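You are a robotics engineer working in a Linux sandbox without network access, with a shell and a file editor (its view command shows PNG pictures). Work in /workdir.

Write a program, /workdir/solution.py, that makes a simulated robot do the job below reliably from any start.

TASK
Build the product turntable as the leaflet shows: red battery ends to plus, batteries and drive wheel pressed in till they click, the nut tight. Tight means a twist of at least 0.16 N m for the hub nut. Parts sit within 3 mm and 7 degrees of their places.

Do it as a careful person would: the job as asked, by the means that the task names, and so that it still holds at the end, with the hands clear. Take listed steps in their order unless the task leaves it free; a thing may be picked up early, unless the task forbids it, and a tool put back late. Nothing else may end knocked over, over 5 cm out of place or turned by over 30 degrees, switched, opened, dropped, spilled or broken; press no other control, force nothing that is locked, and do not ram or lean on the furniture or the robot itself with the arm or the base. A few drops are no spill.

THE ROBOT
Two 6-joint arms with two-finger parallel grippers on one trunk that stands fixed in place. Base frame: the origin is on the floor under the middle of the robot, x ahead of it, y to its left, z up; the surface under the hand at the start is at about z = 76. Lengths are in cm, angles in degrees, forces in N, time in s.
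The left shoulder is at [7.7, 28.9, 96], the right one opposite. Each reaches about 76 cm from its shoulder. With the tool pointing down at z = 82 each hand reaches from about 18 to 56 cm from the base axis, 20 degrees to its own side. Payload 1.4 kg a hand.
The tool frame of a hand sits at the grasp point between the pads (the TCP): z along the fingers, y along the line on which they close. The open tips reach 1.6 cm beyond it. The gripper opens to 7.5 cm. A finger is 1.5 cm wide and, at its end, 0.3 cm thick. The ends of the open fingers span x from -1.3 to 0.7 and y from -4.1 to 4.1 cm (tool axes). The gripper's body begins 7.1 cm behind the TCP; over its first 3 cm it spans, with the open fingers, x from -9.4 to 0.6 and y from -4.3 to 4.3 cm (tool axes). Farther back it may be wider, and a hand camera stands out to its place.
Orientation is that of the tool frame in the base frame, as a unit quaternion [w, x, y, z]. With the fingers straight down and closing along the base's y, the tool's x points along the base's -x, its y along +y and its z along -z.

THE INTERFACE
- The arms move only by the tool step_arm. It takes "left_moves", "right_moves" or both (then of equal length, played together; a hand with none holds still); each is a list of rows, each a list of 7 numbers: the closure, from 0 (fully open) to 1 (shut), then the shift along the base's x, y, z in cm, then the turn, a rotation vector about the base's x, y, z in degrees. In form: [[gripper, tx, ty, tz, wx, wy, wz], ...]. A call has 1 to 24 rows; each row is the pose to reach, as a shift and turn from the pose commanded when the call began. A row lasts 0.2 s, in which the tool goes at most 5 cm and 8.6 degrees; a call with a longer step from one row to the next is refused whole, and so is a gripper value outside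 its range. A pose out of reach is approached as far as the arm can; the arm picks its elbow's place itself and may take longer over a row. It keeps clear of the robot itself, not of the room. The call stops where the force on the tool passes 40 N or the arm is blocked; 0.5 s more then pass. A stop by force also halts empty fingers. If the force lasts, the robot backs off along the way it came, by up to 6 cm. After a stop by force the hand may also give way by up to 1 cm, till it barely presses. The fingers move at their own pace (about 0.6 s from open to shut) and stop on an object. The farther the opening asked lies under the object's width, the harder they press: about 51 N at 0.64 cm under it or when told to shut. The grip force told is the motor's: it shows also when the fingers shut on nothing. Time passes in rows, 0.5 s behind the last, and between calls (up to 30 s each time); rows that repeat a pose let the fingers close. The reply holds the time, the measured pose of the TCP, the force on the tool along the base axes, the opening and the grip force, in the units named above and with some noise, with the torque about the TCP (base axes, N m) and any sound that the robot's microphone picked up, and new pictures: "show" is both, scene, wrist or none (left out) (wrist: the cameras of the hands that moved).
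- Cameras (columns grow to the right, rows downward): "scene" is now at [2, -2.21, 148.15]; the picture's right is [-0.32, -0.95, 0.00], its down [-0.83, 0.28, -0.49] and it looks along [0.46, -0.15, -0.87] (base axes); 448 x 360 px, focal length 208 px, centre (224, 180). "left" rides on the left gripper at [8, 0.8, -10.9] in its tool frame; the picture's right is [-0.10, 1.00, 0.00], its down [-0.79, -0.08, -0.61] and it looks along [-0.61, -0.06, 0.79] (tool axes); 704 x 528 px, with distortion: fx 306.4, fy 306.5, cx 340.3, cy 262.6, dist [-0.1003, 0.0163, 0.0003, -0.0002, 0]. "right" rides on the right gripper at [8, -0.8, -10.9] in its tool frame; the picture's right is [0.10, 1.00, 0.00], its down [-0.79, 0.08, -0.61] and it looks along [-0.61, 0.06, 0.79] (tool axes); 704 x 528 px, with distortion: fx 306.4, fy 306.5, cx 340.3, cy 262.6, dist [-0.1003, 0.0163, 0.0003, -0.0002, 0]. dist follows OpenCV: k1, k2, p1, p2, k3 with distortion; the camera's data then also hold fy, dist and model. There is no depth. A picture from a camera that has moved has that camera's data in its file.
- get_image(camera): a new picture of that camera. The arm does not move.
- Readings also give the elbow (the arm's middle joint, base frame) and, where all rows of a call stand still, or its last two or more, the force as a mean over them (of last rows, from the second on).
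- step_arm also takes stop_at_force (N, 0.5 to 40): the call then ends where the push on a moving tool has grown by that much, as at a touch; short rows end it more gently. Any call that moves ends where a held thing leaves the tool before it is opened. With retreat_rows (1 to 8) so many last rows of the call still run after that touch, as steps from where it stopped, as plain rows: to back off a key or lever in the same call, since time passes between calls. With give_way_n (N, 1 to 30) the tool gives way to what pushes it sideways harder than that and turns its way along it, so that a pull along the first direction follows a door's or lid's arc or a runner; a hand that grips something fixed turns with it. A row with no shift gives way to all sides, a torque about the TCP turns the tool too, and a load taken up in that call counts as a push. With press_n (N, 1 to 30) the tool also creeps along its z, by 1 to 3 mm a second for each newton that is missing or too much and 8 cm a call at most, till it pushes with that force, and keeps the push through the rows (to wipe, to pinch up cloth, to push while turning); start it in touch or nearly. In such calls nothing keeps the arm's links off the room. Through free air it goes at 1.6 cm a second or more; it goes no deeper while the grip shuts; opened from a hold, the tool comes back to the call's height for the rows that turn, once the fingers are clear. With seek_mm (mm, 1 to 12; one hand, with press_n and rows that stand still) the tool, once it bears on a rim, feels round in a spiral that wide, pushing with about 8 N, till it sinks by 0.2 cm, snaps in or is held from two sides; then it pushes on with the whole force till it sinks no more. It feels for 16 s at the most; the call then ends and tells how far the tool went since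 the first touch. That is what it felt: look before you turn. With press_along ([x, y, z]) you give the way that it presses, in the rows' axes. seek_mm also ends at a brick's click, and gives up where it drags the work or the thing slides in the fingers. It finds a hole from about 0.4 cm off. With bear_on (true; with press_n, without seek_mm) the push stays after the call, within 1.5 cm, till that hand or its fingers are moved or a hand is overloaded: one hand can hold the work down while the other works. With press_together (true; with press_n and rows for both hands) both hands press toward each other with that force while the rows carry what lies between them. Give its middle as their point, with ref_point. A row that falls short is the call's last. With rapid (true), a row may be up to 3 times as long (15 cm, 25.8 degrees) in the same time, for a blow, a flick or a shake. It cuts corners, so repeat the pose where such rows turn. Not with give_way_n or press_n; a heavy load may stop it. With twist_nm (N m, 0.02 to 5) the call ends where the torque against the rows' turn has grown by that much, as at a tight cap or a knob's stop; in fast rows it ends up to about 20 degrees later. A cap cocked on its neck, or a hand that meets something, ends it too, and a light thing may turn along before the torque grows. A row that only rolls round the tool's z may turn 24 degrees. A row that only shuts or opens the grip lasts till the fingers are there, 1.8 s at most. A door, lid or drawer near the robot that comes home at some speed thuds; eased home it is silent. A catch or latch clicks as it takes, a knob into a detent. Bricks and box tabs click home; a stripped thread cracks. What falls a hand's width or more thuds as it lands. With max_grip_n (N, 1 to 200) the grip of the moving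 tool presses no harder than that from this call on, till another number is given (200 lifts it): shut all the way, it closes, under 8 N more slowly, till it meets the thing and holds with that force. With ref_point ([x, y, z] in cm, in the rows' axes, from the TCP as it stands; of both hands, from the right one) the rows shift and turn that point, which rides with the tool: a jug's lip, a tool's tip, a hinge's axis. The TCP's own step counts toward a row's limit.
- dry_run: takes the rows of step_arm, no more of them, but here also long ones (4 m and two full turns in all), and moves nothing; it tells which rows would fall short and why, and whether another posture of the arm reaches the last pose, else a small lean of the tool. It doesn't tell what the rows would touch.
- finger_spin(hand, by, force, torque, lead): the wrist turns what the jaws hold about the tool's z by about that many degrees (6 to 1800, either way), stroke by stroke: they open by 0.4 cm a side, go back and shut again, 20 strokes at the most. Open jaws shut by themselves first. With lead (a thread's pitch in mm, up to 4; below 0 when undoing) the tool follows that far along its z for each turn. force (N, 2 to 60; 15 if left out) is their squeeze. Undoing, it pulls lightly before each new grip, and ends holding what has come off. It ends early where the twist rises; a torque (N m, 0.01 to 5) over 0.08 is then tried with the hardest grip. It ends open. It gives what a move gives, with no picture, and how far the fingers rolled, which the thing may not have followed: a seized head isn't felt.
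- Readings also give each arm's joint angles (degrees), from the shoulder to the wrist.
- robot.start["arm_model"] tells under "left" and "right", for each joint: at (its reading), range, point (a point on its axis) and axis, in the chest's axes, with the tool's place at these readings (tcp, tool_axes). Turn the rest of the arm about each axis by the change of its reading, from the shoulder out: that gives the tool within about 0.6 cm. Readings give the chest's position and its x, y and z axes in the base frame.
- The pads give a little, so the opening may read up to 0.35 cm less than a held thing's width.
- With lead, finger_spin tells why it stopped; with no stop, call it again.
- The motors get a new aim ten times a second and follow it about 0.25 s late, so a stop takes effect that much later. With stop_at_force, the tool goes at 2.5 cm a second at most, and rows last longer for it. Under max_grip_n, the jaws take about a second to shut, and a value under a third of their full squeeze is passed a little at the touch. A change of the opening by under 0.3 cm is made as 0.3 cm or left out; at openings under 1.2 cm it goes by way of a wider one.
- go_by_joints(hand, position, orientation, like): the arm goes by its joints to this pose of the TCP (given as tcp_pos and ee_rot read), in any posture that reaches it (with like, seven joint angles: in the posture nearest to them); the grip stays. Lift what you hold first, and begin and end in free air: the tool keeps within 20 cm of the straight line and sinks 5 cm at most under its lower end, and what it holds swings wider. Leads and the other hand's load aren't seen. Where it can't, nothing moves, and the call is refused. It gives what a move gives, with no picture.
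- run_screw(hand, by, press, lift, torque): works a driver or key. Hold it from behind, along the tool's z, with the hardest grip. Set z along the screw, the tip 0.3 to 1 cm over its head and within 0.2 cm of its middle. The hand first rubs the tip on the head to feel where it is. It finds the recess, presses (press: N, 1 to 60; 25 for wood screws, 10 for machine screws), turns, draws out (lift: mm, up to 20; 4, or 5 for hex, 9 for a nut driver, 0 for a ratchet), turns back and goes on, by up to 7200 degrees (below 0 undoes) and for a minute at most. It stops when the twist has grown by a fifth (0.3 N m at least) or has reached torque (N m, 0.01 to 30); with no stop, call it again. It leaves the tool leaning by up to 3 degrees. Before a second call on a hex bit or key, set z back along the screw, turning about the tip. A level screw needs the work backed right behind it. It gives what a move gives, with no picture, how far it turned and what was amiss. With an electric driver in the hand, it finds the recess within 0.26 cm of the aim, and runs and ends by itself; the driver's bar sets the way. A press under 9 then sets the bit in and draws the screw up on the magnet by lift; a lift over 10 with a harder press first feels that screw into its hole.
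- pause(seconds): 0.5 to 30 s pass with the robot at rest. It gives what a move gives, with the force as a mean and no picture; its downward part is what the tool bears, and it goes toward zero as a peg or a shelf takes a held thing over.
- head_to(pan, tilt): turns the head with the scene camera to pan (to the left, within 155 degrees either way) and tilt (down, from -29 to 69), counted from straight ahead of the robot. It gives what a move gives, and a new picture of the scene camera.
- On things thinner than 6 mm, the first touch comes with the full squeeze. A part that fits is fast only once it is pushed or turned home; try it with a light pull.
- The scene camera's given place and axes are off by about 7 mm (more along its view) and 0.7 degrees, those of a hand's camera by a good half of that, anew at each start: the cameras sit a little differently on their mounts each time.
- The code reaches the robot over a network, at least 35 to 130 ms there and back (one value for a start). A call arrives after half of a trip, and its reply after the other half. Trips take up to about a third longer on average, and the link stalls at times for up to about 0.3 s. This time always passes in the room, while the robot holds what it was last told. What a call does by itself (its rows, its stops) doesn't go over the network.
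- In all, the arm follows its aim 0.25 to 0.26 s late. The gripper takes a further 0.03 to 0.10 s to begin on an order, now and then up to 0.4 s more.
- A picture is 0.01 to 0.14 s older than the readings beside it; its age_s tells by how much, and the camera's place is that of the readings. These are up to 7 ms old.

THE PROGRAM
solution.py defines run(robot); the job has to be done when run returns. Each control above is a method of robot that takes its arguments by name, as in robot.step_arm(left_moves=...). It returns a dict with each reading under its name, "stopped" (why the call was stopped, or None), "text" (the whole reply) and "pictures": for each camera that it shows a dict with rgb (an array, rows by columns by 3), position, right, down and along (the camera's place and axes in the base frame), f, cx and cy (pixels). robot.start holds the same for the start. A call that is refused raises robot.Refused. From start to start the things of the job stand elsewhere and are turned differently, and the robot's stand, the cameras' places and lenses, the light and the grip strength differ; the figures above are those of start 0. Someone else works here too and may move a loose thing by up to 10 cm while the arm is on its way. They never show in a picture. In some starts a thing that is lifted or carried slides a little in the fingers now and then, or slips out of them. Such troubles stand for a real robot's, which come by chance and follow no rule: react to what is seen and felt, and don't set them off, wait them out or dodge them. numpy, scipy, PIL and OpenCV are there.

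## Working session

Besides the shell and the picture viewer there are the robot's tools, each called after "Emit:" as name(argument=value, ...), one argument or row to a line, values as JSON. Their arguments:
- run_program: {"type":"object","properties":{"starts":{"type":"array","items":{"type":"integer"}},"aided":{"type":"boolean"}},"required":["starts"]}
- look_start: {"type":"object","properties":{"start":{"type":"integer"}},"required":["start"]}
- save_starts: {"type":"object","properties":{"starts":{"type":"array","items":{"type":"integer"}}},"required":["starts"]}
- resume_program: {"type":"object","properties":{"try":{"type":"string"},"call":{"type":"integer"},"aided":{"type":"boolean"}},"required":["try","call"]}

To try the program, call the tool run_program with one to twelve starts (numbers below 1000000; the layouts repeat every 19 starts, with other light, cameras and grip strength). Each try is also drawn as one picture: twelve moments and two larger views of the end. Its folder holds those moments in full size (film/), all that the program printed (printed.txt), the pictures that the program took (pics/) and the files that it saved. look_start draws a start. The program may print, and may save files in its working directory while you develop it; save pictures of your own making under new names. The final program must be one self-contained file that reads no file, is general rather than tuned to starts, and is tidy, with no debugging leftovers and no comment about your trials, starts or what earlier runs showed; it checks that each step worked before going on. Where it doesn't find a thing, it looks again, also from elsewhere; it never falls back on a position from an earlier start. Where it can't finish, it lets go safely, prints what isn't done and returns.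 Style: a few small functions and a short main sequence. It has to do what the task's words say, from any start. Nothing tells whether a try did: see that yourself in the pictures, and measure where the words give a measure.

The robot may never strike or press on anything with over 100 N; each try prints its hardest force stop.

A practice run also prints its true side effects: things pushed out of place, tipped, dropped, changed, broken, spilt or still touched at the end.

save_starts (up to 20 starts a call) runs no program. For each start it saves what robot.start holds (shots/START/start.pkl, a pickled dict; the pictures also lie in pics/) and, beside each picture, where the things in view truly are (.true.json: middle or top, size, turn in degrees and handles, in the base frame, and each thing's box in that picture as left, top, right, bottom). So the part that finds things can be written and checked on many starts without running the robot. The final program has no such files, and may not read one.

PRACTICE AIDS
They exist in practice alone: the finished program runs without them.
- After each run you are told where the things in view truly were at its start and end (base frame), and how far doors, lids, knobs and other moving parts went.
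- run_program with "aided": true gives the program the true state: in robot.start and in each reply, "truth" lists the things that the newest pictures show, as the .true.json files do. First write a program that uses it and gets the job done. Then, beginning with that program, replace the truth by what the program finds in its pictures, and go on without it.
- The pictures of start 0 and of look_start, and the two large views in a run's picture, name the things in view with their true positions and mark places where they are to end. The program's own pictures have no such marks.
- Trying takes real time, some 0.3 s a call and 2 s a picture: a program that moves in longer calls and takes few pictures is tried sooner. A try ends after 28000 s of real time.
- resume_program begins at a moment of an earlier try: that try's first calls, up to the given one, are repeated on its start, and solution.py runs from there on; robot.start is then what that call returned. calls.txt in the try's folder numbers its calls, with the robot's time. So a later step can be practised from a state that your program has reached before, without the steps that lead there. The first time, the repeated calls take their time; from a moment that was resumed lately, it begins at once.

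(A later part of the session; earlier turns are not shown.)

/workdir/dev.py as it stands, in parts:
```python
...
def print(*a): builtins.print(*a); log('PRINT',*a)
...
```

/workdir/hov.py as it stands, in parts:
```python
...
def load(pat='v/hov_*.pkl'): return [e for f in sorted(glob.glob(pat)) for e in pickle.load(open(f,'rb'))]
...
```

```bash
cd /workdir; cmp solution.py old/final_057.py && echo same; wc -l solution.py; ls runs | tail -15; ls runs/058_start246 | head; ls runs/058_start246/film; ls runs/058_start246/pics | tail -30
```

```text
same
1760 solution.py
056_start229
056_start230
056_start231
058_start232
058_start233
058_start234
058_start235
058_start236
058_start237
058_start238
058_start239
058_start240
058_start244
058_start245
058_start246
calls.txt
film
film.png
pics
printed.txt
solution.py
00_0s.png
01_38s.png
02_100s.png
03_132s.png
04_190s.png
05_265s.png
06_372s.png
07_521s.png
08_717s.png
09_844s.png
10_988s.png
11_1135s.png
655_right.json
655_right.png
682_right.json
682_right.png
710_right.json
710_right.png
734_right.json
734_right.png
737_right.json
737_right.png
739_right.json
739_right.png
741_right.json
741_right.png
744_right.json
744_right.png
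752_right.json
752_right.png
754_right.json
754_right.png
757_right.json
757_right.png
767_right.json
767_right.png
770_right.json
770_right.png
778_right.json
778_right.png
782_right.json
782_right.png
```

View /workdir/runs/058_start246/film.png

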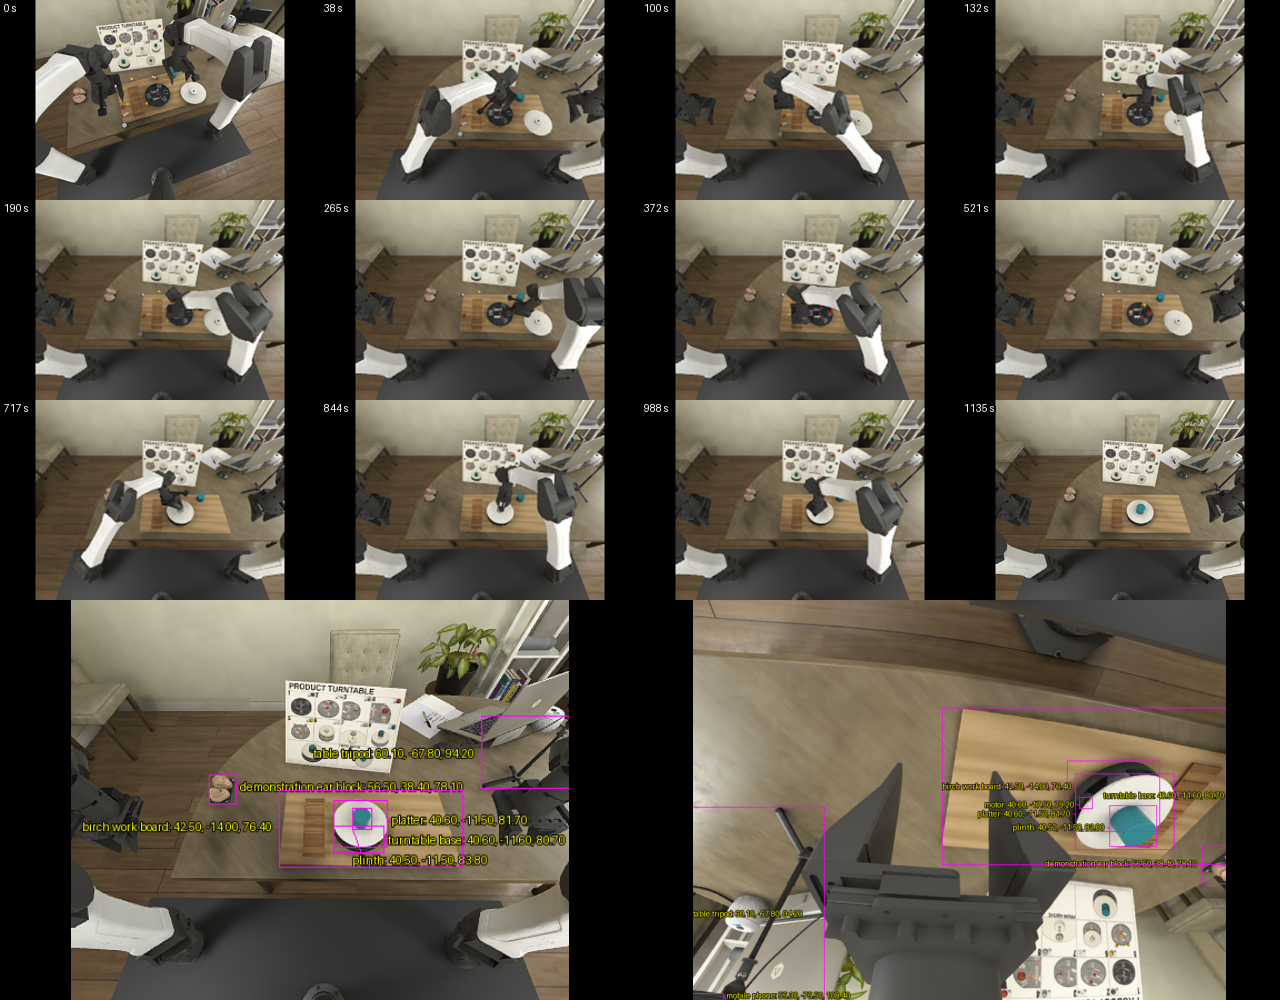

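```bash
cd /workdir; for s in 246 232; do echo == $s; cat runs/058_start$s/printed.txt; done; grep -n "right\|left" runs/058_start246/calls.txt | head -5; ls runs/058_start246/pics | grep png | tr '\n' ' '
```

```text
== 246
Trying again: the right arm didn't finish a move: stopped in row 7 (right hand): the held thing left the tool; the commanded pose is now the measured one.
The hub nut twists back with 0.26 N m more than it did running free, after 6.0 turns.
The turntable is built.
== 232
Trying again: the right arm didn't finish a move: stopped in row 7 (right hand): the held thing left the tool; the commanded pose is now the measured one.
Trying again: the left arm didn't finish a move: out of reach.
Trying again: the left arm didn't finish a move: out of reach.
Trying again: the right arm didn't finish a move: out of reach.
The hub nut twists back with 0.26 N m more than it did running free, after 6.1 turns.
The turntable is built.
000_left.png 000_right.png 000_scene.png 004_scene.png 006_right.png 009_right.png 011_right.png 014_right.png 016_right.png 018_right.png 024_left.png 026_left.png 029_left.png 031_left.png 033_left.png 036_left.png 039_left.png 041_left.png 048_right.png 051_right.png 057_right.png 061_right.png 064_right.png 072_right.png 082_right.png 084_right.png 087_right.png 089_right.png 091_right.png 094_right.png 096_right.png 099_right.png 101_right.png 103_right.png 109_right.png 111_right.png 114_right.png 120_right.png 123_right.png 131_right.png 138_left.png 140_left.png 143_left.png 148_right.png 150_right.png 157_right.png 160_right.png 163_right.png 170_right.png 173_right.png 182_right.png 185_right.png 192_right.png 196_right.png 202_right.png 205_right.png 215_right.png 219_right.png 222_left.png 225_left.png 229_right.png 231_right.png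 238_right.png 241_right.png 244_right.png 252_right.png 262_right.png 265_right.png 267_right.png 270_right.png 275_right.png 277_right.png 280_right.png 289_right.png 293_right.png 296_left.png 299_left.png 304_right.png 306_right.png 312_right.png 327_right.png 329_right.png 331_right.png 333_right.png 340_right.png 342_right.png 345_right.png 352_right.png 356_right.png 361_left.png 363_left.png 368_right.png 372_right.png 377_right.png 379_right.png 382_right.png 389_right.png 393_right.png 396_right.png 399_right.png 402_right.png 405_right.png 417_right.png 420_right.png 422_right.png 424_right.png 426_right.png 431_right.png 433_right.png 436_right.png 451_right.png 455_right.png 459_left.png 461_left.png 464_left.png 466_left.png 473_left.png 476_left.png 479_left.png 485_left.png 487_left.png 489_left.png 492_left.png 499_left.png 509_left.png 511_left.png 514_left.png 520_left.png 524_left.png 527_right.png 541_right.png 556_right.png 570_right.png 585_right.png 598_right.png 612_right.png 626_right.png 641_right.png 655_right.png 682_right.png 710_right.png 734_right.png 737_right.png 739_right.png 741_right.png 744_right.png 752_right.png 754_right.png 757_right.png 767_right.png 770_right.png 778_right.png 782_right.png 
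```

```bash
cd /workdir; sed -n '/^def run/,$p' solution.py; sed -n 440,470p runs/058_start246/calls.txt; cat runs/058_start246/pics/459_left.json
```

```text
def run(robot):
    bench, to_do = Bench(robot), list(SEATS)
    try:
        bench.set_up()
        while to_do:
            fit_next(bench, to_do[0])
            if to_do[0].kind is NUTS:
                tighten(bench, to_do[0])
            to_do.pop(0)
        print("The turntable is built.")
    except Trouble as trouble:
        print(f"Stopped: {trouble}. Not done: {', '.join(seat.kind.name for seat in to_do)}.")
    for arm in bench.arms:
        free_hand(arm)
440 705.6 s step_arm
441 705.7 s get_image
442 708.2 s step_arm
443 708.2 s get_image
444 709.8 s step_arm
445 709.9 s get_image
446 711.4 s step_arm
447 712.2 s step_arm
448 712.3 s get_image
449 713.8 s step_arm
450 714.6 s step_arm
451 715.4 s step_arm
452 716.1 s step_arm
453 716.9 s step_arm
454 717.0 s get_image
455 718.8 s step_arm
456 719.5 s step_arm
457 720.3 s step_arm
458 721.1 s step_arm
459 721.8 s step_arm
460 722.8 s step_arm
461 724.0 s step_arm
462 725.0 s step_arm
463 725.7 s step_arm
464 725.8 s get_image
465 728.4 s step_arm
466 728.5 s get_image
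467 730.3 s step_arm
468 731.3 s step_arm
469 731.3 s get_image
470 732.9 s step_arm
{"position": [52.21, 25.98, 92.17], "right": [0.973, 0.2307, -0.0035], "down": [0.1282, -0.5278, 0.8397], "along": [0.1918, -0.8174, -0.5431], "f": 306.4, "cx": 340.3, "cy": 262.6, "fy": 306.5, "dist": [-0.1003, 0.0163, 0.0003, -0.0002, 0], "model": "radial", "age_s": 0.045}
```

```bash
cd /workdir; cat cl.py | head -60; cat dv.py | head -40
```

```text
"""views of a run of the clean build, calibrated anew from its saved pictures"""
from dv import *
import json
def clean_bench(S,run,centre):
    d='runs/'+run; n=run.split('start')[1]; start=pickle.load(open(f'shots/{n}/start.pkl','rb'))
    R=types.SimpleNamespace(start=start,n=0); b=S.Bench(R); nominal={a.side:a.mount.copy() for a in b.arms}
    fs=sorted((f for f in glob.glob(d+'/pics/*.png') if 'scene' not in f and '000_' not in f),key=lambda p:int(os.path.basename(p).split('_')[0]))
    def view(f):
        side=f[:-4].split('_')[-1]; arm=b.arms[side=='right']; p=json.load(open(f[:-4]+'.json')); p['rgb']=cv2.imread(f)[...,::-1].copy()
        v=S.View(p,arm.gains); v.arm,v.width,v.name=arm,7.5,os.path.basename(f)[:-4]; v.q=arm.chain.inverse(v.T@S.inv(nominal[side])); return arm.place_view(v)
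    V=[]
    for k in (0,6):
        vs=[view(f) for f in fs[k:k+6]]; S.calibrate(vs[0].arm,vs,b.product,np.array(centre)); V+=vs
    return b,[v.arm.place_view(v) for v in V],view,fs
"""dev vision helpers"""
from rp import *
def view_of(S,o,side,gains=1.0): return S.View(with_rgb(o)['pictures'][side],gains)
def draw(S,view,T,edges,sc=4,half=60,centre=None,col=(255,0,255),im=None):
    uv,n,seen=S.in_picture(view,T,edges); c=np.rint(view.project(T[:3,3]) if centre is None else centre).astype(int)
    if im is None:
        M=np.array([[sc,0,-(c[0]-half)*sc],[0,sc,-(c[1]-half)*sc]],float)
        im=cv2.warpAffine(view.rgb[...,::-1].copy(),M,(int(2*half*sc),)*2,flags=cv2.INTER_CUBIC)
    for p,s in zip(uv,seen):
        if s: cv2.circle(im,tuple(np.rint((p-c+half)*sc).astype(int)),1,col,-1)
    return im
def tile(ims,cols,out='v/a.png'):
    ims=list(ims)
    while len(ims)%cols: ims.append(ims[0]*0)
    cv2.imwrite(out,np.vstack([np.hstack(ims[i:i+cols]) for i in range(0,len(ims),cols)]))
def run_views(S,d,state):
    """calibrated hand views of a recorded run"""
    rec=records(d); b=S.load_state(None,state); views=[]; truth=None
    for i,(k,a,o) in enumerate(rec):
        if 'left_tcp_pos' in o:
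            for arm in b.arms: arm.note(o)
        if k=='get_image' and a['camera']!='scene':
            arm=b.arms[a['camera']=='right']; v=view_of(S,o,arm.side,arm.gains)
            v.q,v.width,v.arm,v.gains=arm.q,arm.width,arm,arm.gains; arm.place_view(v); v.i=i; v.tool=arm.pose; v.truth=o.get('truth',[]); views.append(v)
    return b,views
def truth_of(v,name): return [np.array(t['centre']) for t in v.truth if t['name']==name]
```

```bash
cd /workdir; cat > inner.py <<'E'
"""last hand picture of each run that shows the filled base"""
import cv2,glob,os,sys,json,numpy as np
def score(f):
    im=cv2.imread(f); p=json.load(open(f[:-4]+'.json')); h=cv2.cvtColor(im,cv2.COLOR_BGR2HSV)
    H,Sa,V=[h[...,i].astype(int) for i in range(3)]
    def blobs(m,z):
        n,l,st,c=cv2.connectedComponentsWithStats(cv2.morphologyEx(m.astype(np.uint8),cv2.MORPH_OPEN,np.ones((3,3))))
        out=[]
        for i in range(1,n):
            if st[i,4]<60: continue
            d=np.array(p['along'])+np.array(p['right'])*(c[i,0]-p['cx'])/p['f']+np.array(p['down'])*(c[i,1]-p['cy'])/p['f']
            if d[2]>-.1: continue
            t=(z-p['position'][2])/d[2]; out.append((np.array(p['position'])+t*d,c[i],st[i,4]))
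        return out
    y=blobs((H>14)&(H<32)&(Sa>170)&(V>110),80); r=blobs(((H<6)|(H>172))&(Sa>150)&(V>70),80)
    best=None
    for w in r:
        if w[2]<350: continue
        ys=[a for a in y if np.linalg.norm(a[0]-w[0])<13]; rs=[a for a in r if np.linalg.norm(a[0]-w[0])<12]
        if len(ys)>=3 and len(rs)>=3:
            c=np.mean([a[1] for a in ys+rs],0); best=(c,im)
    return best
ims=[]
for d in sorted(glob.glob('runs/'+sys.argv[1]+'_start*')):
    fs=sorted((f for f in glob.glob(d+'/pics/*.png') if 'scene' not in f),key=lambda p:int(os.path.basename(p).split('_')[0]))
    last=int(os.path.basename(fs[-1]).split('_')[0]); got=None
    for f in fs[::-1]:
        k=int(os.path.basename(f).split('_')[0])
        if k>last*.75: continue
        b=score(f)
        if b: got=(f,)+b; break
    if not got: print(d,'none'); continue
    f,c,im=got; print(f)
    t=cv2.warpAffine(im,np.array([[1.3,0,200-c[0]*1.3],[0,1.3,170-c[1]*1.3]]),(400,340),flags=cv2.INTER_CUBIC)
    cv2.putText(t,d[-3:]+' '+os.path.basename(f)[:-4],(4,18),0,.6,(255,0,255),2); ims.append(t)
while len(ims)%4: ims.append(ims[0]*0)
cv2.imwrite('v/a.png',np.vstack([np.hstack(ims[i:i+4]) for i in range(0,len(ims),4)]))
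E
python3 inner.py 058
```

```text
runs/058_start232/pics/533_right.png
runs/058_start233/pics/362_right.png
runs/058_start234/pics/375_right.png
runs/058_start235/pics/317_right.png
runs/058_start236/pics/413_right.png
runs/058_start237/pics/330_left.png
runs/058_start238/pics/496_left.png
runs/058_start239/pics/420_left.png
runs/058_start240/pics/365_right.png
runs/058_start244/pics/352_left.png
runs/058_start245/pics/368_right.png
runs/058_start246/pics/433_right.png
```

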